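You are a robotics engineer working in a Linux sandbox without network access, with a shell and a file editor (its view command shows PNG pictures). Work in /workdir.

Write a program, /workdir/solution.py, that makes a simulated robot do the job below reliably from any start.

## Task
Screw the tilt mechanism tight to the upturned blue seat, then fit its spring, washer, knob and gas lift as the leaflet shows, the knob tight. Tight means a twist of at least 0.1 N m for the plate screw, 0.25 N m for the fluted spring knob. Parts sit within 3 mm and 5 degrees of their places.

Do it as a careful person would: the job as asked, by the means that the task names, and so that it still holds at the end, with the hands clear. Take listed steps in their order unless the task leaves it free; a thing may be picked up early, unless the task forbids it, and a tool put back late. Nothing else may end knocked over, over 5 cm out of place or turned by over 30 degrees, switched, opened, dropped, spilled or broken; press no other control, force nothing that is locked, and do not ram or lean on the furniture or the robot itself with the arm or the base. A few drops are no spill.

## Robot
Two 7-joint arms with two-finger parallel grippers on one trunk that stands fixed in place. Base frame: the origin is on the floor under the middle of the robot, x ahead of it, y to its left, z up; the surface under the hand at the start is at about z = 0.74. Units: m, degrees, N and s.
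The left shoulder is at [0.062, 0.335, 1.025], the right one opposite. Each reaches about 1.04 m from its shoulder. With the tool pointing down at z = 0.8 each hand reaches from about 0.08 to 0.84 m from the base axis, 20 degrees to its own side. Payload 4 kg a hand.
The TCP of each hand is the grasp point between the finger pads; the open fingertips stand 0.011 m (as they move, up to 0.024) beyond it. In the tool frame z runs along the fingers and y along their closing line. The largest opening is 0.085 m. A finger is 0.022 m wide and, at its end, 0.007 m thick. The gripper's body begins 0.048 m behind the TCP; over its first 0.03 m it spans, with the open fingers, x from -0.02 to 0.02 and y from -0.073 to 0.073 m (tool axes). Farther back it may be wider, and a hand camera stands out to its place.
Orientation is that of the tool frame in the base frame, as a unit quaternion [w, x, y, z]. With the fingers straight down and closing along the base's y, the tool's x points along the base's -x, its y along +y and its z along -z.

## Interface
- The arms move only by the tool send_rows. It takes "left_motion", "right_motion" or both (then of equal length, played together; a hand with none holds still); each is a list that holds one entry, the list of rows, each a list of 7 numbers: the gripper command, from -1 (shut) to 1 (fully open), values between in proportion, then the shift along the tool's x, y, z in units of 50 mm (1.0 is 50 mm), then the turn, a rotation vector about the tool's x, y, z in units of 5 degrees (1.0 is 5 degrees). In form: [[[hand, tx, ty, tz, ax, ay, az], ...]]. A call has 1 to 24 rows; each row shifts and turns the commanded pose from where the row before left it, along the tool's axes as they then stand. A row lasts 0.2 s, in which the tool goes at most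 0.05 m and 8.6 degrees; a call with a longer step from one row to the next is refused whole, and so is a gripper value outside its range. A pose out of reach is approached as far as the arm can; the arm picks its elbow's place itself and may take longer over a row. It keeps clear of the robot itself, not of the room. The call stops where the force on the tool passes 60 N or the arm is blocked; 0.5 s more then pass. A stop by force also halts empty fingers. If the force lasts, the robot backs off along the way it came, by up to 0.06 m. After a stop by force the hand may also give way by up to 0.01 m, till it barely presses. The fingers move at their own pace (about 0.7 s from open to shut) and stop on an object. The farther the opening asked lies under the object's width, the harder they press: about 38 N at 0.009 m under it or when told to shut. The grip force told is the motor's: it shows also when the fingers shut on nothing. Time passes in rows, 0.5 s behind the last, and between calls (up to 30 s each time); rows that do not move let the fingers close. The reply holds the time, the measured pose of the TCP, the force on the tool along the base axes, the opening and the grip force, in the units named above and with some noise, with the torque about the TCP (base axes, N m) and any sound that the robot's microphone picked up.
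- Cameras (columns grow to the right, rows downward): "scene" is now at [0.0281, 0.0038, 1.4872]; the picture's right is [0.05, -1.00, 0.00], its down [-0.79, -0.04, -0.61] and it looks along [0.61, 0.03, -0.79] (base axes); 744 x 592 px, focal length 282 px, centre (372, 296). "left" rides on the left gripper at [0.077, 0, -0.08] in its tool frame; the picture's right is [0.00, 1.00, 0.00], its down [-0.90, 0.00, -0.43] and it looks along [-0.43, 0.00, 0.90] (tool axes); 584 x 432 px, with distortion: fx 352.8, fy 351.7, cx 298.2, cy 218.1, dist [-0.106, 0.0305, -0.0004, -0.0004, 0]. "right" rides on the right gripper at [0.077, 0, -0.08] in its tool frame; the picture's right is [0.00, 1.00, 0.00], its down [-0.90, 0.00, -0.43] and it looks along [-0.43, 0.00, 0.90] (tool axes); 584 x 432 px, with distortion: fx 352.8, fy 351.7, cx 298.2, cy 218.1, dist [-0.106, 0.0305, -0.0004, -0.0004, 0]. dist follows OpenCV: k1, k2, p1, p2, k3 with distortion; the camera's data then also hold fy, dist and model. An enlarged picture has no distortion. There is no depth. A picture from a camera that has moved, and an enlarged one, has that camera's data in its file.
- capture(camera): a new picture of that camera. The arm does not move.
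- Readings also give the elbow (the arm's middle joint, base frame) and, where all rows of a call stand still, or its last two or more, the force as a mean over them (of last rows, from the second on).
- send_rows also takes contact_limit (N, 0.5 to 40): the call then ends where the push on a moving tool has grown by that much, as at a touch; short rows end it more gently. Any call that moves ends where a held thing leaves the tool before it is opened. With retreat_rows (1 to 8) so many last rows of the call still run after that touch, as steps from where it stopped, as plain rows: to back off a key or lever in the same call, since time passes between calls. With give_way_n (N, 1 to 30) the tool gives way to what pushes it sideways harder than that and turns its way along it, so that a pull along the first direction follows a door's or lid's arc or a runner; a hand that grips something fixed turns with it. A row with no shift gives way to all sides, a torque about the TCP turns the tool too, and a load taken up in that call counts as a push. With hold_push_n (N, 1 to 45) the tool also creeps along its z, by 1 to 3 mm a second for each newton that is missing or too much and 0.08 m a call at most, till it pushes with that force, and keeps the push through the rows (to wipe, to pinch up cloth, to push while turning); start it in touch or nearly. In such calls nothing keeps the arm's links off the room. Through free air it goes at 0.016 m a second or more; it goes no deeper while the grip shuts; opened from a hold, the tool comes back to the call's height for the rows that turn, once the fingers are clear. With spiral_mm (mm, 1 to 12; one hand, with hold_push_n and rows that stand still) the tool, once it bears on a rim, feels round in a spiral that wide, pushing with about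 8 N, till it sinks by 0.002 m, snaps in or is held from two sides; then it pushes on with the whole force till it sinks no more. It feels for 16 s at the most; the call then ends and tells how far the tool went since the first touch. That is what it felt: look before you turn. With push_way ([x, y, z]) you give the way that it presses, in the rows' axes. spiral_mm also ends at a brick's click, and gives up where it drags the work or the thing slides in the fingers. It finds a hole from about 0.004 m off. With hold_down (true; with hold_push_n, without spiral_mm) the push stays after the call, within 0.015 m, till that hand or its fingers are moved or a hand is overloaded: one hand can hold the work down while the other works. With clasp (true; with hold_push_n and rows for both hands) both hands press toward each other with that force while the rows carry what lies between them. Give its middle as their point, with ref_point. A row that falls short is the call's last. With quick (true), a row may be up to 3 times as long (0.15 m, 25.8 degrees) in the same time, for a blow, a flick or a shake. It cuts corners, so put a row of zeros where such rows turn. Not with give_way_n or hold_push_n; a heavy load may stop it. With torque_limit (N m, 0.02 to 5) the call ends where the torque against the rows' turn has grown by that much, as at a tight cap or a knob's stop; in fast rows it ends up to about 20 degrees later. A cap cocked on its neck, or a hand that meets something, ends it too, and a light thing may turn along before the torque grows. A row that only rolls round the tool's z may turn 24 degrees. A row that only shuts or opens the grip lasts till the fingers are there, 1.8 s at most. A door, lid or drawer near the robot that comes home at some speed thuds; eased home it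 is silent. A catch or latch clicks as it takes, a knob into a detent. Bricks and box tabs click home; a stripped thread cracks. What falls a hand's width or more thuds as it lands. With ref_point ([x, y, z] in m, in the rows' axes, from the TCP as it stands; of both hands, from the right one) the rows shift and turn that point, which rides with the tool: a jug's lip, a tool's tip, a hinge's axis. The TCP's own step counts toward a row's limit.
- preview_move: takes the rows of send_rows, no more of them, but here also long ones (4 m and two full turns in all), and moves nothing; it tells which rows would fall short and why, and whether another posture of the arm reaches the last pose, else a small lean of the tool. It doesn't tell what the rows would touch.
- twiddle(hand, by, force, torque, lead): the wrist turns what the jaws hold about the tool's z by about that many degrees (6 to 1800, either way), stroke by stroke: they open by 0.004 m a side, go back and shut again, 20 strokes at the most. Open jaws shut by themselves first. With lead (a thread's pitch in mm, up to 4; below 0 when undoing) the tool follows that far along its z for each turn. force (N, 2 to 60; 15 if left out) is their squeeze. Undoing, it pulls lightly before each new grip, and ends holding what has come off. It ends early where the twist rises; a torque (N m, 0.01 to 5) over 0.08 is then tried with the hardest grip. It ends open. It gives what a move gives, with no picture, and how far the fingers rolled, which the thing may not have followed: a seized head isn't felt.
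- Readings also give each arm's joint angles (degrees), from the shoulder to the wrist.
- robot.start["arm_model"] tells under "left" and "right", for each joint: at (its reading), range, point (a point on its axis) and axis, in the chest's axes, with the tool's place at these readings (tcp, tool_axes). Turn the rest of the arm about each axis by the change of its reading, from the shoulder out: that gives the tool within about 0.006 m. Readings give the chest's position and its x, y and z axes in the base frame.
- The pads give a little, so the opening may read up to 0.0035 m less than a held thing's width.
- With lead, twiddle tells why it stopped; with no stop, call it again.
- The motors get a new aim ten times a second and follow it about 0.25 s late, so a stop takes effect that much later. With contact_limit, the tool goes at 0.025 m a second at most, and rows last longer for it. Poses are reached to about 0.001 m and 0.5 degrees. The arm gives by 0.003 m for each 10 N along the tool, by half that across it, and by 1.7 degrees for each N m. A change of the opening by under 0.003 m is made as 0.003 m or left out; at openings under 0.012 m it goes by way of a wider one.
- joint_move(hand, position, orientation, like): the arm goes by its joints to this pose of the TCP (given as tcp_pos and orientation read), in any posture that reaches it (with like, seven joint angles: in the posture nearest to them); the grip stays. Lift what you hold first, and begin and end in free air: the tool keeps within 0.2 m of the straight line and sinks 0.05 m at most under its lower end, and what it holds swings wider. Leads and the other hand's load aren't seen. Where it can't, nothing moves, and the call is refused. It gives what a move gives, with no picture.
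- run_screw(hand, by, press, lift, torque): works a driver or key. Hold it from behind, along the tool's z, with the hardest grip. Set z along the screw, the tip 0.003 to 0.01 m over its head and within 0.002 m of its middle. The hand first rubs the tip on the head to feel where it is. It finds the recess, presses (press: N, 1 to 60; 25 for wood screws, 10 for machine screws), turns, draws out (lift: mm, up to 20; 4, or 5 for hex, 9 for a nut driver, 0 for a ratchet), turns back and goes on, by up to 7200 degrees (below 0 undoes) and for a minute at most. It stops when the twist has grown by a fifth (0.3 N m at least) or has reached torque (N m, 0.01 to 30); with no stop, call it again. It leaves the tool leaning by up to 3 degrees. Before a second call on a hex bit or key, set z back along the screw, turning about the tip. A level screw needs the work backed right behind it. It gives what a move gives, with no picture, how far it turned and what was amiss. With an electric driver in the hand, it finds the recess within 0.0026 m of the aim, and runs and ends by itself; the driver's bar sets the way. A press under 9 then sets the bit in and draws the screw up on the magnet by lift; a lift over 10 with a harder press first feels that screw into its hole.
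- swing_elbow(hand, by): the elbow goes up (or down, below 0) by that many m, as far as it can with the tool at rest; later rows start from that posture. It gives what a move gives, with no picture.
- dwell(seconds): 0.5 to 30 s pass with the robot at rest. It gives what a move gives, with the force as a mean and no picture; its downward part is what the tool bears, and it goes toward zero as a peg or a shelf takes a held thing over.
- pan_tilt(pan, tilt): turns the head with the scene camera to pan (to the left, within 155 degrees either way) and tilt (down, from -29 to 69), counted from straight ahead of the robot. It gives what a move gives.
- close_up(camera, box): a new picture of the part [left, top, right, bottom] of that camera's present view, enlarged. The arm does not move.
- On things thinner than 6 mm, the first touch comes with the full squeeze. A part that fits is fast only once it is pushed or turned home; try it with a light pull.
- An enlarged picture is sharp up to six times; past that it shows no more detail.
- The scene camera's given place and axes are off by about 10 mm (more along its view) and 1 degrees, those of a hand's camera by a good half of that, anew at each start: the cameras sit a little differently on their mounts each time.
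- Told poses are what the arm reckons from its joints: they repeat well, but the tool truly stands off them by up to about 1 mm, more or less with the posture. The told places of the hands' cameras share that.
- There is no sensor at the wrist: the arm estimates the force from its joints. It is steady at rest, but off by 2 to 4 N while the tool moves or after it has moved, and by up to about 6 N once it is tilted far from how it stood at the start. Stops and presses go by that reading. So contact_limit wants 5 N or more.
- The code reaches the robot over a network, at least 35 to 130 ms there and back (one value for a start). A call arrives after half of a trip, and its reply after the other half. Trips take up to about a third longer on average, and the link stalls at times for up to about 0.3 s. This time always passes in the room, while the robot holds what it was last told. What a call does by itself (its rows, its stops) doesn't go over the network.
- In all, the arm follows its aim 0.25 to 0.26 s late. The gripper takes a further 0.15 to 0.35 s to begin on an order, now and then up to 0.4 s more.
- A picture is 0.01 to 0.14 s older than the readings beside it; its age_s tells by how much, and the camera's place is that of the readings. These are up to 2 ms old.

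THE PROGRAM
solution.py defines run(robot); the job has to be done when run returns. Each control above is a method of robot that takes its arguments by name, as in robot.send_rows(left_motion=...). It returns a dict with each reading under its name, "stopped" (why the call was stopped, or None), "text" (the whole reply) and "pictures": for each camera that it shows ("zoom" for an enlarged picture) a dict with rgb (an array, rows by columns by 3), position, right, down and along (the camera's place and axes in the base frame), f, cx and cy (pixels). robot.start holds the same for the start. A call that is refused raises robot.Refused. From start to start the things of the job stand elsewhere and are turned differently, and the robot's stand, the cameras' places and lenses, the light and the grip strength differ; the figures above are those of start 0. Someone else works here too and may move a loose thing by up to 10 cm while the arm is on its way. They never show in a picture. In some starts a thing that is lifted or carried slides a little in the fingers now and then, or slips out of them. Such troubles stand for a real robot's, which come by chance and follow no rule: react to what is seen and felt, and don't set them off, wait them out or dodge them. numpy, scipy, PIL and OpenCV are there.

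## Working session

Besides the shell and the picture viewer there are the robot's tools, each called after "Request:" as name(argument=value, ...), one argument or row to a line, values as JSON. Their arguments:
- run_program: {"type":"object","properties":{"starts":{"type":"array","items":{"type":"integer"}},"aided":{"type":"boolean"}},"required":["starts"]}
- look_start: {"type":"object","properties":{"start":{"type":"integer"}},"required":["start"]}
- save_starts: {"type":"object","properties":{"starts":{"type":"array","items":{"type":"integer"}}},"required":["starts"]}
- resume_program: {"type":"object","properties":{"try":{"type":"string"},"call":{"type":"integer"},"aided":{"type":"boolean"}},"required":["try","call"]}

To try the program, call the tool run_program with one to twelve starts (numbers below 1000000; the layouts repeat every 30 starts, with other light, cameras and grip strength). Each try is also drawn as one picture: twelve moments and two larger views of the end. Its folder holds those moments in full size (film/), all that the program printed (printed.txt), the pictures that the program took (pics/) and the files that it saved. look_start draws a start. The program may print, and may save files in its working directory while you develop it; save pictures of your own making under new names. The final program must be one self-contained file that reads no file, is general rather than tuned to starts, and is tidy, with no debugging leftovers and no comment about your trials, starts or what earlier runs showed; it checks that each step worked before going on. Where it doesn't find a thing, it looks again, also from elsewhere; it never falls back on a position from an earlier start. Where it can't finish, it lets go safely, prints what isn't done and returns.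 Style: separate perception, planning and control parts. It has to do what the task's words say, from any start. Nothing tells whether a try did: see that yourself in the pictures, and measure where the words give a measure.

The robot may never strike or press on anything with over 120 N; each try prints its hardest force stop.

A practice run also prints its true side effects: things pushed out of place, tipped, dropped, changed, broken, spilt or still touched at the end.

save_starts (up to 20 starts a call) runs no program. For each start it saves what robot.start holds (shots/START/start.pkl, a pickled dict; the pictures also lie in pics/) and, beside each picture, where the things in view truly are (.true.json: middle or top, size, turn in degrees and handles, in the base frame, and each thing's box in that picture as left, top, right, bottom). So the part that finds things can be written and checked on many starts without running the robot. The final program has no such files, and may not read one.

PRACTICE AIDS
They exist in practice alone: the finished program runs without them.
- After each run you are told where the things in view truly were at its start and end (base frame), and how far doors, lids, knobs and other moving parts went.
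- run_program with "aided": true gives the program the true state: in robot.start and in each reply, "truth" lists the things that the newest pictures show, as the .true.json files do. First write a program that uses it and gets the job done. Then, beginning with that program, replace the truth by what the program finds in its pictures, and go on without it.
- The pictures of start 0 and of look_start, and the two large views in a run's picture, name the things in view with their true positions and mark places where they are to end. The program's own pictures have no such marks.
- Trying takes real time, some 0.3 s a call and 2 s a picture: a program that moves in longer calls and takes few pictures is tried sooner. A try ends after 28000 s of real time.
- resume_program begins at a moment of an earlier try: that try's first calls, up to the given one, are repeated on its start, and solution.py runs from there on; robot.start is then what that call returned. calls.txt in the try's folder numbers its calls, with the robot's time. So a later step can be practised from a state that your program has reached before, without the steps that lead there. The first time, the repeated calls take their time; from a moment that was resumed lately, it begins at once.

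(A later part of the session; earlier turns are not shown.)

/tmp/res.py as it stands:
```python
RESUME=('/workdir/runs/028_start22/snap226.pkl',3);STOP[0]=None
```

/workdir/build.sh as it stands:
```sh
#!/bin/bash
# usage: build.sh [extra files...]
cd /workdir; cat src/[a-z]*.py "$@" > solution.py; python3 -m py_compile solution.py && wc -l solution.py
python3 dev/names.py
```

```bash
cd /workdir && cat src/c3_grips.py
```

```text
# ---- Grips, and how to take a round thing from one pose to another ----

class Grip:
    """A way to hold a thing: the tool's pose in its frame, and the point that the pads pinch."""

    def __init__(self, pivot, axes, inset, width, aside=0.0, play=10.0, cost=0.0):
        self.pivot, self.cost = np.array(pivot, float) * MM, cost
        self.width, self.opening = width * MM, min((width + play) * MM, WIDEST)
        self.pinch = np.array([aside * MM, 0, pad_rear(self.width) + PAD_LENGTH - inset * MM])
        self.tool = Pose(self.pivot - axes @ self.pinch, axes)


MECHANISM_GRIPS = [Grip([0, -15, 13], tool_axes(-90, pitch), 4.5, 58, play=18, cost=pitch / 60)
                   for pitch in (12, 19, 26)]
SOCKET_GRIPS = [Grip([0, 32.3, 46], tool_axes(yaw, pitch), 6, 39, play=18, cost=2 + abs(yaw) / 60)
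                for yaw in range(-90, 91, 30) for pitch in (40, 25)]
STANDING_GRIPS = {DRIVER: Grip([0, 0, 132], tool_axes(0, 45), 16, 42, play=28),
                  GAS_LIFT: Grip([0, 0, 131], tool_axes(0, 45), 12, 49, play=30)}


def fallen_grips(kind, pitches):
    grips = [Grip([0, 0, height], tool_axes(0, pitch), inset, kind.width / MM, 0, play, cost)
             for pitch in pitches for height in (150, 135, 175)
             for inset, play, cost in ((9, 30, 0), (4, 20, 1))]
    return [grip for grip in grips if room(kind.shape, laden_cloud(grip.opening), grip.tool) > -MM]


@functools.cache
def fitting_grips(kind):
    """Grips that leave the foot free to go into a hole or over the stud."""
    pitches = [0] + [sign * pitch for pitch in (15, 25, 30, 35, 41, 47, 53) for sign in (1, -1)]
    if kind in FALLEN.values():
        return fallen_grips(kind, (45, 54, 62))
    if kind is SCREW:
        return [Grip([0, 0, 21.6], tool_axes(0, pitch), 3.0, 11, aside, play, cost + 0.1 * bool(aside))
                for pitch in pitches if pitch >= -15
                for aside in (0, 7.5, -7.5) for play, cost in ((10, 0), (5, 0.5))]
    height, inset = {SPRING: (31, 10), WASHER: (3.5, 2.6), KNOB: (30, 11)}[kind]
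    return [Grip([0, 0, height], tool_axes(0, pitch), inset, kind.width / MM, aside, 14, abs(aside) / 20)
            for pitch in pitches for aside in ((0, 7, -7) if kind is WASHER else (0,))]


@functools.cache
def loose_grips(kind):
    """Grips that serve to lay a thing down somewhere else."""
    pitches = [sign * pitch for pitch in (45, 60, 75, 90, 110, 135, 160) for sign in (1, -1)]
    if kind in FALLEN.values():
        return fallen_grips(kind, pitches)
    if kind is not SCREW:
        return [Grip(kind.middle / MM + (kind is KNOB) * 8 * UP, tool_axes(0, pitch),
                     2.6 if kind is WASHER else 8, kind.width / MM, 0, 14) for pitch in pitches]
    sideways = [Grip([0, 0, height], turn(X, skew) @ tool_axes(0, pitch), inset, width, aside, play,
                     cost + abs(skew) / 15)
                for height, inset, width in ((21.6, 3.2, 11), (10, 2.2, 6)) for pitch in pitches
                for aside in (0, 7.5, -7.5) for play, cost in ((10, 0), (5, 0.5))
                for skew in ((0, 20, -20) if abs(pitch) in (75, 90) else (0,))]
    lengthwise = [Grip([0, 0, 12], turn(X, roll) @ tool_axes(yaw + skew, 0), 3.4, 24.5, aside, 7,
                       1.5 + abs(skew) / 15 + abs(aside) / 10)
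                  for roll in (81, 100, 62) for yaw in (0, 180) for skew in (0, 16, -16)
                  for aside in (0, 6, -6, 8.5, -8.5)]
    return lengthwise + [grip for grip in sideways if room(
        kind.shape, laden_cloud(grip.opening), grip.tool) > MM and (grip.width > 0.01 or room(
            kind.shape, laden_cloud(grip.width + 3 * MM), grip.tool) > 0)]


def turned_round(pose, step=15):
    """A round thing's pose at all turns about its axis, starting with its y level."""
    side = np.cross(UP, pose.axis) if 3 < pose.tilt < 177 else np.cross(pose.axis, X)
    side = unit(side)
    axes = np.column_stack([np.cross(side, pose.axis), side, pose.axis])
    return [Pose(pose.p, axes @ turn(UP, a)) for a in range(0, 360, step)]


def alike(thing):
    """The poses that a round thing may be taken to have; some are the same either way up."""
    poses = [thing.pose]
    if thing.kind in (SPRING, WASHER):
        poses.append(thing.pose.turned(turn(thing.pose.R[:, 0], 180), thing.middle))
    return poses


def hand_poses(reach, obstacles, grip, poses, count):
    """The best few (cost, tool pose) for a grip on a thing at any of the poses."""
    axes = np.array([pose.R for pose in poses]) @ grip.tool.R
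    leans, rolls = np.degrees([np.arccos(np.clip(-axes[:, 2, 2], -1, 1)),
                               np.arcsin(np.clip(np.abs(axes[:, 2, 1]), 0, 1))])
    options = []
    for k in np.flatnonzero((leans < 63) & (rolls < 35)):
        tool = poses[k] @ grip.tool
        strain = reach.strain(tool)
        if strain < 1:
            options.append((grip.cost / 2 + (leans[k] / 45) ** 2 + (rolls[k] / 15) ** 2 + strain ** 2,
                            tool))
    cloud, found = laden_cloud(grip.opening), []
    for cost, tool in sorted(options, key=lambda option: option[0]):
        spare = room(obstacles, cloud, tool.shifted(1.2 * MM * UP))
        if spare > 0 and all(room(obstacles, cloud, tool.shifted(z * UP)) > 0 for z in (0.012, 0.035)):
            found.append((cost + 1.5 / (1 + spare / MM), tool))
            if len(found) == count:
                break
    return found


Transfer = collections.namedtuple("Transfer", "cost side thing grip take leave rise")


def plan_transfer(reaches, world, things, grips, goals, rise, limit=np.inf):
    """The cheapest way to take one of the things to one of the goals, or None.

    rise is how far over the goal the thing has to arrive. Grips that have failed cost more.
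    """
    leaves, options = {}, []
    for (side, reach), thing in itertools.product(reaches.items(), things):
        obstacles = world.obstacles(thing)
        poses = [pose for start in alike(thing) for pose in turned_round(start)]
        for grip in grips:
            takes = hand_poses(reach, obstacles, grip, poses, 4)
            if takes and (side, grip) not in leaves:
                leaves[side, grip] = hand_poses(reach, obstacles, grip, goals, 6)
            doubt = 0.4 * len(thing.failed) + 1.5 * thing.failed.count(grip)
            options += [Transfer(doubt + first + second + abs(twist(take, leave)) / 300,
                                 side, thing, grip, take, leave, rise)
                        for first, take in takes for second, leave in leaves[side, grip]]
    attains = functools.cache(lambda side, pose, rise: reaches[side].attains(pose, rise))
    for option in sorted(options, key=lambda option: option.cost):
        if (option.cost < limit and attains(option.side, option.take, 0.035)
                and attains(option.side, option.leave, rise)):
            return option
    return None


def resting_poses(reach, world, thing, site, upright=True):
    """Poses at free spots from which an arm can easily take a thing up again."""
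    kind, poses = thing.kind, []
    tilt = 90 if kind is not SCREW else np.clip(thing.pose.tilt - 55, 81, None)
    for spot in world.free_spots(thing, site):
        if kind is WASHER or upright and kind in (SPRING, KNOB) and thing.pose.tilt < 120:
            poses.append(Pose(spot))
            continue
        for yaw in (0, 35, -35) + (75, -75) * (kind in FALLEN.values()):
            pose = lying(spot, reach.toward(spot) + 180 + yaw, tilt)
            pose = pose if kind in FALLEN.values() else leaning(kind, spot, pose.axis)
            poses.append(pose.shifted((spot[2] + MM - pose(kind.skin)[:, 2].min()) * UP))
    return [pose for pose in poses if distance(world.obstacles(thing), pose(kind.skin)).min() > -MM]


def plan_resting(reaches, world, thing, poses):
    """The cheapest way to lay a thing down at one of the poses, or None."""
    goals = [turned for pose in poses for turned in turned_round(pose)]
    return plan_transfer(reaches, world, [thing], loose_grips(thing.kind) + fitting_grips(thing.kind),
                         goals, 0.012) if poses else None


def plan_clearing(reaches, world, thing):
    """A move that lays aside a small part which crowds the thing, or None."""
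    for other, site in itertools.product(world.neighbours(thing), (PARTS_BOARD, SEAT)):
        poses = resting_poses(reaches["right"], world, other, site)
        plan = plan_resting(reaches, world, other,
                            [pose for pose in poses if norm(pose.p - thing.middle) > 0.07])
        if plan:
            return plan
    return None


def plan_fitting(reaches, world, things, goal, rise):
    """The next move toward having one of the things at the goal (or None), and whether it is the last.

    A thing that cannot go there directly is first laid down by the parts board, where it can be
    taken better; if that has not helped, at a place from which the goal is known to be in reach.
    Where it cannot be taken at all, its neighbours have to make room.
    """
    kind = things[0].kind

    def to_goal(choice):
        return plan_transfer(reaches, world, choice, fitting_grips(kind),
                             [goal] if kind is FALLEN_DRIVER else turned_round(goal), rise)

    to_rest = functools.partial(plan_resting, reaches, world)
    direct = to_goal(things)
    if direct and direct.cost < 4.5 + direct.thing.moves:
        return direct, True
    for thing, site in itertools.product([thing for thing in things if thing.moves], SPARE_ROOM):
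        onward = to_goal([Thing(kind, pose) for reach in reaches.values()
                          for pose in resting_poses(reach, world, thing, site)])
        plan = onward and onward.cost < 3.5 + thing.moves and to_rest(thing, [onward.thing.pose])
        if plan:
            return plan, False
    for site, upright in ((PARTS_BOARD, True), (PARTS_BOARD, False), (SEAT, True), (SEAT, False)):
        plans = [to_rest(thing, resting_poses(reaches["right"], world, thing, site, upright))
                 for thing in things if thing.moves <= min(other.moves for other in things) + 1]
        if any(plans):
            return min(filter(None, plans), key=lambda plan: plan.cost + plan.thing.moves), False
        if direct:
            return direct, True
    return next(filter(None, (plan_clearing(reaches, world, thing) for thing in things)), None), False


def plan_turn(reach, obstacles, grip, poses, rise, wishes=()):
    """The easiest tool pose for a grip on a thing at any of the poses that meets most wishes."""
    best = None
    for _, tool in hand_poses(reach, obstacles, grip, poses, 14):
        if reach.attains(tool, rise):
            met = [bool(wish(tool)) for wish in wishes]
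            if all(met):
                return tool
            if best is None or met > best[0]:
                best = met, tool
    if best is None:
        raise Failure("the place is out of reach")
    return best[1]


def plan_carry(reaches, obstacles, grips, start, goal):
    """The arm and the grip that are best for bringing the mechanism from one pose to another."""
    for side, reach in reaches.items():
        for grip in sorted(grips, key=lambda grip: grip.cost + reach.strain(goal @ grip.tool)):
            take, leave, cloud = start @ grip.tool, goal @ grip.tool, laden_cloud(grip.opening)
            free = grip in MECHANISM_GRIPS or all(
                room(obstacles, cloud, take.shifted(z * UP)) > 0 for z in (0, 0.02, 0.05))
            if free and reach.attains(take, 0.09) and reach.attains(leave, 0.03):
                return side, grip
    raise Failure("the tilt mechanism is out of reach")


def plan_stroke(reaches, obstacles, knob):
    """The arm, the grip and the tool poses of a long clockwise stroke round the knob's axis."""
    for pitch, span in ((0, 150), (-12, 120), (-20, 120), (12, 90), (-28, 90), (20, 60), (-36, 60)):
        grip = Grip([0, 0, 30], tool_axes(0, pitch), 11, 53, play=15)
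        strokes = [(side, [Pose(knob, turn(UP, first - a)) @ grip.tool for a in range(0, span + 1, 30)])
                   for side in reaches for first in range(0, 360, 20)]
        strokes.sort(key=lambda stroke: max(map(reaches[stroke[0]].strain, stroke[1])))
        for side, poses in strokes:
            if (max(map(reaches[side].strain, poses)) < 0.9
                    and all(room(obstacles, laden_cloud(grip.opening), pose) > 0 for pose in poses)
                    and reaches[side].postures_for([poses[0].shifted(0.04 * UP), *poses])):
                return side, grip, poses
    raise Failure("the knob is out of reach")
```

```bash
cd /workdir && sed -n 215,365p src/b4_find.py; grep -n "GAS_LIFT\|DRIVER\|HOLDERS\|FALLEN" src/b3_models.py src/c2_world.py
```

```text
    outline, step = outline or kind.outline, kind.spacing / MM
    for pictures, reaches in ((masks, [1.2, 0.7]), (masks, [0.45]), (views, [0.5, 0.4, 0.27])):
        pose = fit_pose(pictures, outline, pose, spread, step * np.array(reaches),
                        Pose(pose(kind.middle if pivot is None else pivot)))
    fine = evidence(views, outline, pose, 0.12 * kind.spacing)
    coarse = evidence(masks, outline, pose, 0.27 * kind.spacing)
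    return pose, (fine[0] + coarse[0]) / 2, (fine[1] + coarse[1]) / 2


def at_tilt(kind, pose, tilt):
    """The pose of a round thing with the same middle and heading at another tilt."""
    return leaning(kind, pose(kind.middle), turn(UP, bearing(pose.axis)) @ turn(Y, tilt) @ UP)


def sunk(kind, pose, ground):
    """How far the thing reaches under the ground, its outermost millimetres not counted."""
    points = pose(kind.skin)
    under = np.min([ground(points + offset) for offset in circle(1.5 * MM, 0, 4)], 0)
    return (under - points[:, 2]).max()


def credit(views, kind, pose, ground):
    """From 0 to 1, whether a thing stands out of the ground and fills its mask, if any, and no more."""
    if not kind.mask:
        points = pose(kind.skin)
        return ramp(np.mean(points[:, 2] < ground(points) - 4 * MM), 0.3, 0.15)

    def masked(points):
        return np.concatenate([
            sample(view.feature(kind.mask, pose.p), view.project(points))[view.shows(points)]
            for view in views])

    axis = pose(np.linspace(0.08, 0.92, 11)[:, None] * kind.length * UP)
    inside = np.minimum(masked(axis[axis[:, 2] > ground(axis)]) / 0.5, 1)
    outside = masked(pose(kind.middle + np.array(circle(0.8 * kind.width, MM, 12))))
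    return (ramp(inside.sum() / max(len(inside), 3 * len(views)), 0.7, 0.95)
            * ramp(outside.sum() / max(len(outside), 1), 0.8, 0.5)
            * ramp(sunk(kind, pose, ground), 0.016, 0.011))


def distinct(poses, count, degrees):
    chosen = []
    for pose in poses:
        if len(chosen) < count and all(angle(pose.axis, other.axis) > degrees for other in chosen):
            chosen.append(pose)
    return chosen


def find_round(views, kind, middle, ground, holes=()):
    """The best pose of a round thing with its middle near a point, and its evidence.

    Poses that rest plainly on the ground, or in one of the rack's holes, count for more than
    free ones, and those that reach under the ground for less.
    """
    masks = [view.of_feature(kind.mask, middle) for view in views] if kind.mask else views
    poses = [leaning(kind, middle, axis) for axis in axes_at(kind.tilts, 15)]
    cell, play = min(0.8 * kind.spacing, 2 * MM), 2 * kind.spacing / MM
    poses = try_poses(masks, kind.outline, poses, box_offsets([0.008, 0.008, 0.012], cell), cell)
    free = [settle(views, masks, kind, pose, [play] * 3 + [8] * 3) for pose in distinct(poses, 6, 14)]
    free.sort(key=lambda result: -result[2])
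    results = [(pose, merit, amount * (1 - 0.3 * ramp(sunk(kind, pose, ground), 2 * MM, 8 * MM)))
               for pose, merit, amount in free]
    for rest in kind.rests:
        fitted = [pose for pose, _, _ in free if abs(pose.tilt - rest) < 25]
        for pose in fitted[:2] + distinct([pose for pose in poses if abs(pose.tilt - rest) < 5], 2, 25):
            pose = at_tilt(kind, pose, rest)
            pose = pose.shifted((np.median(ground(pose(kind.skin))) - pose(kind.skin)[:, 2].min()) * UP)
            pose = try_shifts(masks, kind.outline, pose, box_offsets([4 * cell, 4 * cell, 0], cell), cell)
            pose, merit, amount = settle(views, masks, kind, pose, [play, play, 0.4, 0, 0, 8])
            results.append((pose, merit, amount * (1.08 if sunk(kind, pose, ground) < 2 * MM else 0.9)))
    for hole in holes:
        if norm((hole - middle)[:2]) < 0.015:
            head, offsets = above(kind, 0.009), box_offsets([3 * MM, 3 * MM, 0], cell)
            pose = try_poses(masks, head, [Pose(hole - 0.009 * UP)], offsets, cell)[0]
            pose, merit, amount = settle(views, masks, kind, pose, [1.5, 1.5, 0.4, 2, 2, 0], head, 0.021 * UP)
            results.append((pose, merit, 1.05 * amount))
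    shares = [credit(views, kind, pose, ground) for pose, _, _ in results]
    best = int(np.argmax([share * amount * (1.0 if kind.mask else max(merit, 0))
                          for share, (_, merit, amount) in zip(shares, results)]))
    return results[best][0], shares[best] * results[best][1]


def find_held(view, kind, pose, pivot):
    """The pose of a held thing that may have slid or swung; its y is the jaws' closing line."""
    cell = min(0.8 * kind.spacing, 1.5 * MM)
    step = np.degrees(2 * cell / kind.length)
    poses = [pose.turned(turn(pose.R[:, 1], a * step) @ turn(pose.R[:, 0], b * step), pose(pivot))
             for a in range(-5, 6) for b in (range(-2, 3) if kind is SCREW else [0])]
    slide = unit(np.cross(pose.R[:, 1], pose(pivot) - view.eye))
    offsets = np.arange(-6, 7)[:, None] * cell * slide
    others = distinct(try_poses([view], kind.outline, poses, offsets, cell), 4, 0.9 * step)
    doubts = [0.0] + [0.06 + 0.004 * angle(other.axis, pose.axis) for other in others]
    results = []
    for fitted, doubt in zip([pose, *others], doubts):
        for reaches in ([1.5, 1.0], [0.6, 0.4]):
            fitted = fit_pose([view], kind.outline, fitted, [0.18, 0.08, 0.18, 0.25, 0.4, 0],
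                              cell / MM * np.array(reaches), fitted @ Pose(pivot))
        results.append((fitted, evidence([view], kind.outline, fitted, 0.2 * cell)[0] - doubt))
    return max(results, key=lambda result: result[1])


def find_sunk(view, kind, pose):
    """The pose of a held thing that may have slid along its own axis, and its evidence."""
    pose = try_shifts([view], kind.outline, pose, np.arange(-36, 21)[:, None] * 0.5 * MM * pose.axis, MM)
    fitted = fit_pose([view], kind.outline, pose, [0.3, 0.15, 0.3, 0.3, 0, 0], [2, 1.5, 0.9, 0.6])
    return pose, evidence([view], kind.outline, fitted, 0.3 * MM)[0]


def find_slid(view, kind, pose, pivot):
    """The pose of a tall thing that may have slid or swung far between the jaws, and its evidence."""
    rough = []
    for degrees in range(-36, 37, 4):
        swung = pose.turned(turn(pose.R[:, 1], degrees), pose(pivot))
        for slide in np.arange(-0.02, kind.length - pivot[2], 0.03):
            slid = try_shifts([view], kind.outline, swung.shifted(-slide * swung.axis),
                              box_offsets([0.004, 0, 0.016], 2 * MM) @ swung.R.T, 2.5 * MM)
            rough.append((evidence([view], kind.outline, slid, 0.8 * MM)[1] * (1 - abs(degrees) / 150), slid))
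    results = [find_held(view, kind, slid, slid.inverse()(pose(pivot)))
               for _, slid in sorted(rough, key=lambda result: -result[0])[:3]]
    return max(results, key=lambda result: result[1] - 0.004 * angle(result[0].axis, pose.axis))


def find_bit(views, pose, pivot):
    """The exact pose of the held driver, from the lower edge of its body and the tip of its bit."""
    pivot, bit = pose(pivot), functools.partial(bit_edges, count=12)
    edge = line([-0.017, -0.013, 0.1143], [-0.017, 0.013, 0.1143], 12)
    for half in (0.009, 0.003):
        pose = try_shifts(views[:1], lambda eye: edge, pose,
                          box_offsets([0, 0, 0.007], 0.5 * MM) @ pose.R.T, 1.2 * MM)
        tip = try_shifts(views, bit, pose, box_offsets([half, 0.003, 0], 0.4 * MM) @ pose.R.T, 0.9 * MM)
        pose = pose.turned(swing(pose.p - pivot, tip.p - pivot), pivot)
    return pose, evidence(views[1:], bit, pose, 0.3 * MM)[0]


def lying(body, way, tilt=90, roll=0):
    """The pose of a tall thing with the middle of its body at a point and its top toward a way."""
    axes = turn(UP, way) @ turn(Y, tilt) @ turn(UP, roll)
    return Pose(body - axes @ BODY, axes)


def find_lying(views, kind, body, way):
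    """The pose of a fallen thing that lies about there and either way round, and its evidence."""
    poses = [lying(body, way + ends + aside, tilt, roll) for ends in (0, 180) for aside in range(-15, 16, 5)
             for tilt in range(60, 121, 6) for roll in kind.rests]
    poses = try_poses(views, kind.outline, poses, box_offsets([0.021, 0.021, 0.036], 3 * MM), 3 * MM)
    results = []
    for pose in distinct(poses, 6, 4):
        for reaches in ([6, 4], [3, 2], [1.5, 1]):
            pose = fit_pose(views, kind.outline, pose, [4, 4, 6, 3, 3, 15], reaches, pose @ Pose(BODY))
        results.append((pose, evidence(views, kind.outline, pose, 0.8 * MM)[0]))
    return max(results, key=lambda result: result[1])
src/b3_models.py:146:DRIVER = Kind(
src/b3_models.py:155:GAS_LIFT = Kind(
src/b3_models.py:179:FALLEN_DRIVER, FALLEN_LIFT = (Kind(
src/b3_models.py:184:        (DRIVER, "blue", 42, (0, 45)), (GAS_LIFT, "black", 49, (0,))))
src/b3_models.py:185:FALLEN = {DRIVER: FALLEN_DRIVER, GAS_LIFT: FALLEN_LIFT}
src/b3_models.py:189:HOLDERS = {DRIVER: 0.064, GAS_LIFT: 0.040}
src/b3_models.py:194:    GAS_LIFT: drum(26, 0, 40),
src/b3_models.py:195:    DRIVER: joined(block(-37, 37, -140, 54, -6, 64), drum(18, 64, 192, 0, -86))}
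src/c2_world.py:33:                  and (thing.kind in LOOSE_PARTS or decoys and thing.kind in HOLDERS)]
```

```bash
cd /workdir && sed -n 135,215p src/b3_models.py; cat src/d_control.py
```

```text
      + [[-100, -85, 0], [100, -85, 0], [-80, 88, 0], [80, 88, 0]], "black", -1.0)],
    mechanism_edges, NOTHING, width=58)
DECOYS = joined(MECHANISM.shape[[4, 5, 6]], *(drum(4, 0, 3, *hole[:2] / MM) for hole in HOLES))
PARTS_BOARD = Kind(
    "parts board",
    joined(block(-100, 100, -100, 100, -9, -0.5), block(-89.5, -60.5, -88, 88, -5, 8.7, 2),
           drum(10.5, -5, 8, -10, 60), drum(9, -5, 9, -10, -60), drum(3, -5, 18, -10, -60)), 10,
    [(lattice((-88, -45, 25, 88), (-88, -30, 30, 88), [0]), "brown", 1.0),
     (lattice((-115, 115), (-60, 0, 60), [-9]) + lattice((-60, 0, 60), (-115, 115), [-9]),
      "brown", -1.0)],
    rack_edges, block(-100, 100, -100, 100, -9, -0.5))
DRIVER = Kind(
    "electric driver",
    joined(block(-21, 21, -21, 21, 114, 220, 7), drum(0.5, 0, 8), drum(3, 7, 23), drum(3.2, 22, 95),
           drum(14, 97, 120), block(-27, 17, -4, 4, 97, 107)), 5,
    [(lattice((-20, 20), (-12, 12), (130, 165, 205)), "blue", 1.0),
     (lattice([-26], [0], (99, 105)), "red", 0.7), (lattice([0], (-32, 32), (95, 110)), "red", -0.3),
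     (lattice([-35], (-40, -10, 20), (15, 50)), "brown", 0.6),
     (lattice([-35], [70], (15, 40)), "brown", -0.3)],
    bit_edges, width=42)
GAS_LIFT = Kind(
    "gas lift", joined(drum(12.4, 1, 30), drum(13.7, 6, 110), drum(24.5, 106, 245)), 6,
    [(circle(12, 115, 4) + circle(12, 175, 4) + circle(12, 235, 4), "black", 1.0),
     (circle(55, 130) + circle(55, 210) + circle(20, 290, 4) + circle(20, 45, 4), "black", -1.0)],
    width=50)
SCREW = Kind(
    "screw", joined(drum(2.1, 0, 3), drum(2.85, 1, 21), drum(5.45, 20, 22.9), drum(3.6, 21, 24)), 1.3,
    [(circle(3, 12, 4), "metal", 1.0), (circle(19, 12), "metal", -0.6)],
    width=11, tilts=(0, 17, 35, 52, 67, 82, 97, 112, 180), rests=(81.3, 180), mask="metal")
SPRING = Kind(
    "spring", joined(drum(14.6, 0, 41.5), drum(17, 2.3, 39.2)), 4,
    [(circle(12, 21), "metal", 0.8), (circle(9, 21), "white", -0.5),
     (circle(36, 21), "metal", -0.8), (circle(36, 21), "white", 0.3)],
    face_rings((12, 0), (12, 41.5)), width=35, tilts=(0, 18, 36, 54, 72, 90), rests=(0, 90))
WASHER = Kind(
    "washer", drum(20.1, 0, 6.5), 3.5,
    [(circle(13, 6), "white", 1.0), (circle(27, 6), "white", -1.0)],
    face_rings((4.3, 0), (4.3, 6.5), count=12), width=40, tilts=(0, 14, 28, 45, 65))
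KNOB = Kind(
    "knob", joined(drum(18.5, 0, 20), drum(25.8, 14.5, 44.3)), 4,
    [(circle(14, 28) + [[0, 0, 28]], "black", 1.0), (circle(42, 28), "black", -1.0)],
    face_rings((11.2, 44.4)), width=54, tilts=range(0, 181, 18), rests=(0, 180))
# The tall things once they have fallen over; their marks are counted from the middle of the body.
BODY = 0.17 * UP
FALLEN_DRIVER, FALLEN_LIFT = (Kind(
    kind.name, kind.shape[:5], 5,
    [(lattice([0], (-10, 10), (-40, -13, 13, 40)), colour, 1.0),
     (lattice([0], (-42, 42), (-40, 0, 40)) + lattice([0], (-16, 16), (-88, 88)), colour, -1.0)],
    width=width, rests=rolls) for kind, colour, width, rolls in (
        (DRIVER, "blue", 42, (0, 45)), (GAS_LIFT, "black", 49, (0,))))
FALLEN = {DRIVER: FALLEN_DRIVER, GAS_LIFT: FALLEN_LIFT}

# How many there are of each small part, and how deep the tall things stand in their holders.
LOOSE_PARTS = {SCREW: 4, SPRING: 1, WASHER: 1, KNOB: 1}
HOLDERS = {DRIVER: 0.064, GAS_LIFT: 0.040}
# What stands round the things that are looked for, each in that thing's frame.
SURROUNDINGS = {
    SEAT: joined(block(210, 420, -220, 220, -55, 215), block(240, 500, -600, 600, -55, 70)),
    MECHANISM: block(-95, 235, -115, 115, -9, -0.5),
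    GAS_LIFT: drum(26, 0, 40),
    DRIVER: joined(block(-37, 37, -140, 54, -6, 64), drum(18, 64, 192, 0, -86))}
# Where a small thing may be laid down: the middle and the half sizes of a patch in each frame.
SPARE_ROOM = {SEAT: ((-0.115, 0, 0), 0, 0.06), PARTS_BOARD: ((0.015, -0.07, 0), 0.075, 0.15)}


class Thing:
    """One thing of a kind, where it was last seen; home is where a tall one stands in its holder."""

    def __init__(self, kind, pose):
        self.kind, self.pose, self.home = kind, pose, pose
        self.sure = self.fitted = False
        self.lost_at = None
        self.failed, self.moves = [], 0

    @property
    def shape(self):
        return moved(self.kind.shape, self.pose)

    @property
    def middle(self):
        return self.pose(self.kind.middle)


# ======================================================================================
# Control
# ======================================================================================

ROW_SHIFT, ROW_TURN, MOST_ROWS = 0.05, 5.0, 24
HAND_PICTURE = dict(f=352.0, centre=np.array([298.0, 218.0]), size=np.array([584, 432]))


class Link:
    """The robot together with its newest readings."""

    def __init__(self, robot):
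        self.robot = robot
        self.readings = robot.start

    def call(self, control, **arguments):
        try:
            reply = getattr(self.robot, control)(**arguments)
        except self.robot.Refused as refusal:
            raise Failure(f"{control} was refused: {refusal}") from refusal
        if "left_tcp_pos" in reply:
            self.readings = reply
        return reply

    def close_up(self, camera, box):
        return self.call("close_up", camera=camera, box=[int(v) for v in box])["pictures"]["zoom"]

    def overview(self, corners):
        """The scene camera's view of the space between the corners."""
        picture = self.call("capture", camera="scene")["pictures"]["scene"]
        view = View(picture, camera_pose(picture))
        uv = view.project(corners).clip(0, view.size)
        picture = self.close_up("scene", np.r_[uv.min(0), uv.max(0)])
        return View(picture, camera_pose(picture))


class Arm:
    """One arm with its jaws and its camera."""

    def __init__(self, link, side, model):
        self.link, self.side = link, side
        chest = Pose(link.readings["chest position"], np.array(link.readings["chest axes"]).T)
        self.kinematics = Kinematics(model, chest)
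        self.asked = self.opening
        self.mount = MOUNT

    def read(self, name):
        return np.array(self.link.readings[f"{self.side}_{name}"], float)

    @property
    def pose(self):
        axes = Rotation.from_quat(np.roll(self.read("orientation"), -1)).as_matrix()
        return Pose(self.read("tcp_pos"), axes)

    @property
    def posture(self):
        return np.radians(self.read("joint angles"))[None]

    @property
    def opening(self):
        return float(self.read("opening"))

    @property
    def force(self):
        return self.read("contact_force")

    # ---- Moving ----

    def row(self, step=Pose()):
        jaws = float(np.clip(2 * self.asked / WIDEST - 1, -1, 1))
        return [jaws, *(step.p / ROW_SHIFT).tolist(),
                *(np.degrees(rotvec(step.R)) / ROW_TURN).tolist()]

    def rows(self, poses, pace):
        """Rows along straight lines through the poses, at a share of the top speed."""
        rows, start = [], self.pose
        for goal in poses:
            distance, degrees = start.gap(goal)
            count = int(max(distance / 0.048, degrees / 8.2) / pace) + 1
            marks = [start.toward(goal, k / count) for k in range(count + 1)]
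            rows += [self.row(a.inverse() @ b) for a, b in zip(marks, marks[1:])]
            start = goal
        return rows

    def send(self, rows, **options):
        for first in range(0, len(rows), MOST_ROWS):
            motion = {f"{self.side}_motion": [rows[first:first + MOST_ROWS]]}
            reply = self.link.call("send_rows", **motion, **options)
            if reply["stopped"]:
                break
        return reply

    def move(self, *poses, pace=0.8, within=2 * MM, **options):
        """Goes through the poses and ends at rest on the last."""
        borne = self.force[2]
        for _ in range(3):
            stop = self.send(self.rows(poses, pace) + [self.row()], **options)["stopped"]
            if stop:
                raise Failure(f"the {self.side} arm was stopped: {stop}")
            poses = poses[-1:]
            distance, degrees = self.pose.gap(poses[0])
            if distance < within and degrees < max(0.5, within / MM):
                return
            resting = self.force[2] - borne > 9 and self.pose.p[2] > poses[0].p[2] + MM
            if distance > 0.03 or degrees > 10 or resting:
                break
        if distance > max(within, 2 * MM) or degrees > 2:
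            raise Failure(f"the {self.side} arm fell short by {distance / MM:.0f} mm")

    def can_follow(self, poses):
        """Whether the robot itself finds straight moves through the poses within reach."""
        marks = [self.pose, *poses][:MOST_ROWS + 1]
        rows = [self.row(a.inverse() @ b) for a, b in zip(marks, marks[1:])]
        try:
            reply = self.link.call("preview_move", **{f"{self.side}_motion": [rows]})
        except Failure:
            return False
        return "would fall short" not in str(reply)

    def shift(self, offset, **options):
        self.move(self.pose.shifted(offset), **options)

    def feel(self, offset, limit=6.0, speed=0.01):
        """Creeps by the offset; tells whether a touch ended it."""
        rows = self.rows([self.pose.shifted(offset)], speed * 0.2 / 0.048)
        return bool(self.send(rows, contact_limit=limit)["stopped"])

    def press(self, force, seconds, way=-UP, **options):
        """Pushes with that force along a way given in base axes."""
        return self.send([self.row()] * max(1, round(seconds / 0.2)), hold_push_n=force,
                         push_way=(self.pose.R.T @ way).tolist(), **options)

    def jaws(self, opening):
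        self.asked = float(np.clip(opening, 0.0, WIDEST))
        self.send([self.row()])
        return self.opening

    def swing_to(self, pose, posture):
        """Changes the arm's posture; tells whether the robot found a way to do so."""
        quaternion = np.roll(Rotation.from_matrix(pose.R).as_quat(), 1)
        try:
            reply = self.link.call("joint_move", hand=self.side, position=pose.p.tolist(),
                                   orientation=quaternion.tolist(), like=np.degrees(posture).tolist())
        except Failure:
            return False
        if reply["stopped"]:
            raise Failure(f"the {self.side} arm was stopped: {reply['stopped']}")
        return True

    # ---- Looking ----

    def calibrate(self):
        """Finds where the camera sits from pictures of the pads at known openings."""
        pictures, openings = [], []
        for opening, box in PAD_PICTURES:
            if abs(opening - self.opening) > 2 * MM:
                self.jaws(opening)
            pictures.append(self.link.close_up(self.side, box))
            openings.append(self.opening)
        mount, share = find_mount(pictures, openings)
        if share > 0.55:
            self.mount = mount
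        return share > 0.55

    def look(self, point=None, half=0.05):
        """A view of the surroundings of the point, or all that the camera sees."""
        size = HAND_PICTURE["size"]
        middle, reach = size / 2, size / 2
        if point is not None:
            local = (self.pose @ self.mount).inverse()(point)
            scale = HAND_PICTURE["f"] / max(local[2], 0.03)
            reach = size / 2 * np.clip(2 * scale * half / size[1], 1 / 6, 1)
            middle = np.clip(HAND_PICTURE["centre"] + scale * local[:2], reach, size - reach)
        picture = self.link.close_up(self.side, np.r_[middle - reach, middle + reach].round())
        tool = Pose(self.pose.p, camera_pose(picture).R @ MOUNT.R.T)
        fingers = grown(joined(*finger_shapes(self.opening)), 0.5 * MM)
        return View(picture, tool @ self.mount).without(moved(fingers, tool))
```

```bash
cd /workdir && cat dev/hook.py; cat dev/res.sh; cat dev/sum.sh; ls dev runs | head -120
```

```text
# ---------------- dev hook ----------------
import pickle,time,traceback,sys,os,builtins
np.set_printoptions(precision=4,suppress=True,linewidth=200);cv2.setNumThreads(1)
TRACE=open('trace.txt','w');OUT=open('out.txt','w');NV=[0];LINK=[None];JOB=[None];TR={}
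def P(*a): builtins.print('%d'%getattr(LINK[0],'n',0),*a,file=OUT,flush=True)
def print(*a):
    P('##',*a,'t=%d'%LINK[0].readings['time_s'])
    if str(a[0]).startswith('Done'): snap(a[0])
    else:
        e=sys.exc_info()[1]
        if e and not isinstance(e,Failure): P(traceback.format_exc())
        builtins.print(*a);MIS[0]+=1
        if MIS[0]>=MIS[1]: JOB[0].stand_clear=lambda:None;raise SystemExit_()
class SystemExit_(Exception): pass
MIS=[0,9]
def mm(v): return '['+' '.join('%.1f'%x for x in np.ravel(v)*1000)+']'
def extra(o):
    return [l[:160] for l in o['text'].split('\n') if l.strip() and not l.startswith(('time_s','left_','right_','chest','head pan','left joints','right joints'))]
_call=Link.call
def call(s,control,**k):
    LINK[0]=s;s.n=getattr(s,'n',0)+1
    try: o=_call(s,control,**k)
    except Failure as e: P('  refused',str(e)[:60],'like' in k and (np.round(s.readings[k['hand']+'_joint angles']).astype(int),np.round(k['like']).astype(int)));raise
    if 'left_tcp_pos' in o:
        h=k.get('hand') or ('left' if 'left_motion' in k else 'right')
        builtins.print(s.n,'%.1f'%o['time_s'],control,h[0],len(k.get(h+'_motion',[[]])[0]),{a:b for a,b in k.items() if not a.endswith('motion') and a not in('like','orientation','position','hand','push_way')} or '',mm(o[h+'_tcp_pos']),'F',o[h+'_contact_force'],'T',o[h+'_wrist_torque'],'op',mm(o[h+'_opening']),str(o['stopped'] or '')[:40],file=TRACE,flush=True)
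    if o.get('truth'):
        s.truth=o['truth']
    if control=='preview_move':
        if 'would fall short' in str(o): P('  preview',str(o['text'])[:150].replace('\n',' '))
    elif control not in('close_up','capture'):
        e=[x for x in extra(o) if 'heard' in x or 'stop' not in x.lower()[:12]]
        if control=='joint_move': P('  joint_move',k['hand'],np.round(o[k['hand']+'_joint angles']).astype(int))
        if (o['stopped'] and not 'contact_limit' in k) or any('heard' in x for x in e) or (o['stopped'] and 'left the' in o['stopped']): P('  ',control,str(o['stopped'])[:150],[x for x in e if 'heard' in x])
    return o
Link.call=call
NAMES={'seat':'blue task seat','tilt mechanism':'small tilt mechanism','parts board':'knob board','electric driver':'electric cross screwdriver','gas lift':'short gas lift','screw':'plate screw','spring':'tilt spring','washer':'spring washer','knob':'fluted spring knob'}
def true(name): return [t for t in getattr(LINK[0],'truth',None) or [] if t['name']==NAMES.get(name,name)]
def vs(kind,pose):
    c=pose(kind.middle+(0.04*X if kind is MECHANISM else 0));T=true(kind.name)
    if not T: return 'no truth'
    t=min(T,key=lambda t:norm(c-t['centre']));return 'err %s tilt %.0f/%s'%(mm(c-t['centre']),pose.tilt,t.get('tilt'))
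def keep(view,tag,**k):
    NV[0]+=1;s=LINK[0];view.name=NV[0]
    pickle.dump(dict(png=cv2.imencode('.png',view.rgb.astype(np.uint8))[1],f=view.f,cx=view.centre[0]+.5,cy=view.centre[1]+.5,p=view.pose.p,R=view.pose.R,tag=tag,n=s.n,truth=getattr(s,'truth',None),
      readings={a:b for a,b in s.readings.items() if a not in('pictures','truth','text','arm_model')},**k),open(f'v{NV[0]:03d}.pkl','wb'))
    return view
_look=Arm.look
def look(s,point=None,half=0.05):
    f=sys._getframe(1)
    while f.f_code.co_name in('_shoot','<listcomp>','survey','try_survey','wrapped'): f=f.f_back
    return keep(_look(s,point,half),s.side[0]+' '+f.f_code.co_name,mount=(s.mount.p,s.mount.R),point=point)
Arm.look=look
def spy(owner,name,after=None,before=None):
    f=owner[name] if isinstance(owner,dict) else getattr(owner,name)
    def wrapped(*a,**k):
        if before: before(*a,**k)
        r=f(*a,**k)
        if after: after(r,*a,**k)
        return r
    if isinstance(owner,dict): owner[name]=wrapped
    else: setattr(owner,name,wrapped)
G=globals();FITS=[]
def vn(views): return 'v%d-%d'%(views[0].name,views[-1].name)
def fit(views,outline,pose,guess=None):
    for v in views: FITS.append((v.name,placed(outline(pose.inverse()(v.eye)),pose)[:,:3].astype(np.float32),guess and (guess.p,guess.R),(pose.p,pose.R)))
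    pickle.dump(FITS,open('fits.pkl','wb'))
def pitch_of(t): return round(np.degrees(np.arcsin(-t.R[2,0])))
spy(G,'find_mount',lambda r,*a:P('mount',mm(r[0].p-MOUNT.p),'%.2f'%r[1]))
spy(G,'find_level',lambda r,V,k,g,h,y,o=None,**kw:(fit(V,o or k.outline,r[0],g),P('level',k.name,vn(V),mm(r[0].p),'%.1f'%r[0].yaw,'q %.2f'%r[1],vs(k,r[0]))))
spy(G,'find_round',lambda r,V,k,m,*a,**kw:(fit(V,k.outline,r[0],Pose(m)),P('round',k.name,vn(V),mm(r[0](k.middle)),'from',mm(m-r[0](k.middle)),'q %.2f'%r[1],vs(k,r[0]))))
spy(G,'find_near',lambda r,V,o,p,*a:P(' near: no views') if not V else (fit(V,o,r[0],p),P(' near',sys._getframe(2).f_code.co_name,vn(V),mm(r[0].p-p.p),'q %.2f'%r[1])))
spy(G,'find_held',lambda r,v,k,p,pv:HUSH[0] or (fit([v],k.outline,r[0],p),P(' held',k.name,vn([v]),'foot',mm(r[0].p-p.p),'turn %.1f'%angle(r[0].axis,p.axis),'q %.2f'%r[1],vs(k,r[0]))))
spy(G,'find_sunk',lambda r,v,k,p:(fit([v],k.outline,r[0],p),P(' sunk',k.name,vn([v]),'foot',mm(r[0].p-p.p),'q %.2f'%r[1],vs(k,r[0]))))
spy(G,'plan_fitting',lambda r,*a:r[0] and P('plan',r[0].side,r[0].thing.kind.name,mm(r[0].thing.middle),'final' if r[1] else 'rest','cost %.1f'%r[0].cost,pitch_of(r[0].take),pitch_of(r[0].leave),'w',mm(r[0].grip.width)))
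spy(Worker,'take',lambda r,s,t,g,tool:P(' took',t.kind.name,'op',mm(s.arm.opening),'off',mm(s.arm.pose.p-tool.p),'F',s.arm.force))
LOW={}
spy(Worker,'lower',lambda r,s,z,*a:LOW.update(n=LOW['n']+1) if 'n' in LOW else P('  lower to',mm(z),'foot',mm(s.foot),'F',s.arm.force))
spy(Worker,'insert',lambda r,s,m,d,e,h,*a:P('  insert',r,'taps',TAPS.pop('n',0),TAPS.pop('z',''),'foot-mouth',mm(s.foot-m)),lambda s,m,*a:TAPS.update(n=0,z='',m=m,w=s))
TAPS={}
spy(Arm,'feel',lambda r,s,o,l=6,v=0:TAPS.update(n=TAPS['n']+1,z=TAPS['z']+' %.1f'%((TAPS['w'].foot-TAPS['m'])[2]*1000)) if 'n' in TAPS and v==0.004 else 0)
spy(Job,'measure',lambda r,s,t,*o:P('measure',t.kind.name,'v%d'%NV[0],mm(t.pose.p),'%.2f'%t.pose.yaw,vs(t.kind,t.pose)))
spy(Job,'screw_height',lambda r,s,V,i:P('screw',i,r[0] and mm(r[0]),'askew',mm(r[1])))
spy(G,'find_flat',lambda r,V,g,o,f=None:(fit(V,o,r[0],g),P(' flat',vn(V),mm(r[0].p-g.p),'%.2f'%(r[0].yaw-g.yaw),'q %.2f'%r[1])))
spy(G,'find_weave',lambda r,b,s,V,m:P(' weave',r and (mm(r.p-s.p),'miss',mm(((r.inverse()@m)(HOLES)-HOLES)[:,:2]))))
spy(Worker,'set_down',lambda r,s,*a:P('  set down, lowerings',LOW.pop('n',0)),lambda *a:LOW.update(n=0))
spy(Job,'proud',lambda r,s,t,f:P('inspect',t.kind.name,mm(r),vs(t.kind,t.pose)))
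spy(Worker,'drive',lambda r,s,h:P('  drive',r,'seat',[(t['centre'],t['yaw']) for t in true('seat')]))
spy(Worker,'reseat',lambda r,s,t,f,rise:P('  reseat (upright) rise',rise))
SI=open('sight.txt','w')
def _si(r,V,k,*a):
    if k in LOOSE_PARTS or k in FALLEN.values():
        for p,sc in r:
            T=true(k.name);builtins.print(k.name,vn(V),'%.3f'%sc,'%.0f'%(1e3*min([norm((p(k.middle)-t['centre'])[:2]) for t in T],default=1)),mm(p.p),file=SI,flush=True)
spy(G,'likely_poses',_si)
def tip_err(pose):
    T=[t for t in getattr(LINK[0],'truth',None) or [] if t['name']=='electric cross screwdriver shaft']
    return 'tip err %s axis err %.1f'%(mm(pose.p-T[0]['pivot']),angle(pose.axis,T[0]['axis'])) if T else ''
spy(G,'find_bit',lambda r,V,p,pv:(fit(V,DRIVER.outline,r[0],p),P(' bit',vn(V),mm(r[0].p-p.p),'q %.2f'%r[1],tip_err(r[0]))))
HUSH=[0]
spy(G,'find_slid',lambda r,v,k,p,pv:(HUSH.__setitem__(0,0),P(' slid',k.name,vn([v]),'foot',mm(r[0].p-p.p),'turn %.1f'%angle(r[0].axis,p.axis),'q %.2f'%r[1])),lambda *a:HUSH.__setitem__(0,1))
spy(G,'find_lying',lambda r,V,k,b,w:(fit(V,k.outline,r[0]),P('lying',k.name,vn(V),mm(r[0](BODY)),'from',mm(b-r[0](BODY)),'way %.0f/%.0f'%(bearing(r[0].axis),w),'q %.2f'%r[1],vs(k,r[0]),tip_err(r[0]) if k is FALLEN_DRIVER else '')))
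spy(Worker,'wind',lambda r,s,*a:P('  wind',r))
spy(Job,'__init__',lambda r,s,robot:(JOB.__setitem__(0,s),LINK.__setitem__(0,s.link)))
def snap(tag):
    j=JOB[0];K={k.name:k for k in list(globals().values())[::-1] if isinstance(k,Kind)};I=j.world.things.index
    pickle.dump(dict(n=j.link.n,things=[(t.kind.name,t.pose.p,t.pose.R,t.sure,t.fitted,t.moves) for t in j.world.things],fixtures=j.world.fixtures,screws={i:I(t) for i,t in j.screws.items()},
        arms={s:(w.arm.mount.p,w.arm.mount.R,w.parked,w.arm.asked) for s,w in j.workers.items()},left=LEFT[0]),open('snap%d.pkl'%j.link.n,'wb'))
LEFT=[None];RESUME=None
_steps=Job.steps
def steps(j):
    S=_steps(j)
    if RESUME:
        d=pickle.load(open(RESUME[0],'rb'));K={k.name:k for k in list(globals().values())[::-1] if isinstance(k,Kind)}
        for n,p,R,a,b,c in d['things']: t=j.world.add(K[n],Pose(p,R));t.sure,t.fitted,t.moves=a,b or (n=='tilt mechanism' and RESUME[1]>1),c
        j.tray=Pose([j.world.things[0].pose.p[0]-.08,j.world.things[0].pose.p[1]+.333,BOARD_TOP]);j.seat,j.mechanism,j.lift,j.board,j.driver=j.world.things[:5];j.world.fixtures=d['fixtures'];j.screws={i:j.world.things[k] for i,k in d['screws'].items()}
        for s,(p,R,pk,ask) in d['arms'].items(): w=j.workers[s];w.arm.mount=Pose(p,R);w.parked=pk;w.arm.asked=ask
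        S=S[RESUME[1]:];j.link.n=d['n']
    return S[:STOP[0]]
STOP=[None];Job.steps=steps
_run=run
def run(robot):
    try: _run(robot)
    except SystemExit_: pass
    except Exception: P(traceback.format_exc());raise
#!/bin/bash
# usage: res.sh RUNDIRGLOB CALL STEP [STOP]
cd /workdir; f=$(ls -d /workdir/runs/$1*/snap$2.pkl)
echo "RESUME=('$f',$3);STOP[0]=${4:-None}" > /tmp/res.py; ./build.sh dev/hook.py /tmp/res.py
#!/bin/bash
# usage: sum.sh RUN
cd /workdir; for d in $(ls -d runs/$1_start* | sort -t t -k3 -n); do echo "== $d: $(grep -c refused $d/out.txt) refused, $(grep -c '  joint_move' $d/out.txt) swings, $(grep -c 'took tilt' $d/out.txt) carries, $(grep -c 'round.* q 0.[01]' $d/out.txt) false looks, drives $(grep '  drive' $d/out.txt | awk '{printf substr($3,1,1)}'), taps $(grep '  insert' $d/out.txt | awk '{printf "%s%s ",substr($3,1,1),$5}')"; grep "## [MGW]\|Traceback\|upright\|thud\|left the" $d/out.txt | cut -c1-130 | head -${2:-9}; tail -1 $d/out.txt | cut -c1-100; done
dev:
ba.py
base.py
cache_0.pkl
cache_13.pkl
cache_19.pkl
cache_20.pkl
cache_23.pkl
cache_25.pkl
cache_28.pkl
cache_3.pkl
cache_7.pkl
cache_9.pkl
cal.pkl
cal.py
cal2.py
cal3.py
cal4.py
cal5.py
ctl0.py
d1.py
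d2.py
d3.py
d4.py
dry.py
dry_stubs.py
dryall.sh
e1.py
e10.py
e2.py
e3.py
e4.py
e5.py
e6.py
e7.py
e8.py
e9.py
env.py
fits.py
g1.py
g2.py
g3.py
g4.py
g5.py
hook.py
j1.py
j2.py
j3.py
k2.py
kin.py
lay_0.pkl
lay_1.pkl
lay_10.pkl
lay_11.pkl
lay_12.pkl
lay_13.pkl
lay_15.pkl
lay_16.pkl
lay_17.pkl
lay_18.pkl
lay_19.pkl
lay_2.pkl
lay_20.pkl
lay_21.pkl
lay_22.pkl
lay_23.pkl
lay_24.pkl
lay_25.pkl
lay_26.pkl
lay_27.pkl
lay_28.pkl
lay_29.pkl
lay_3.pkl
lay_4.pkl
lay_5.pkl
lay_6.pkl
lay_7.pkl
lay_8.pkl
lay_9.pkl
lib1.py
lib8.py
m1.py
n1.py
n10.py
n11.py
n12.py
n13.py
n14.py
n15.py
n2.py
n3.py
n4.py
n5.py
n6.py
n7.py
n8.py
n9.py
names.py
o.sh
p0.py
p1.py
p2.py
p3.py
p4.py
p5.py
p6.py
p7.py
pics.py
q0.py
q1.py
q2.py
res.sh
s22.py
screws.pkl
sheet.py
snap.py
sub.py
sum.sh
t1.py
w1.py
```

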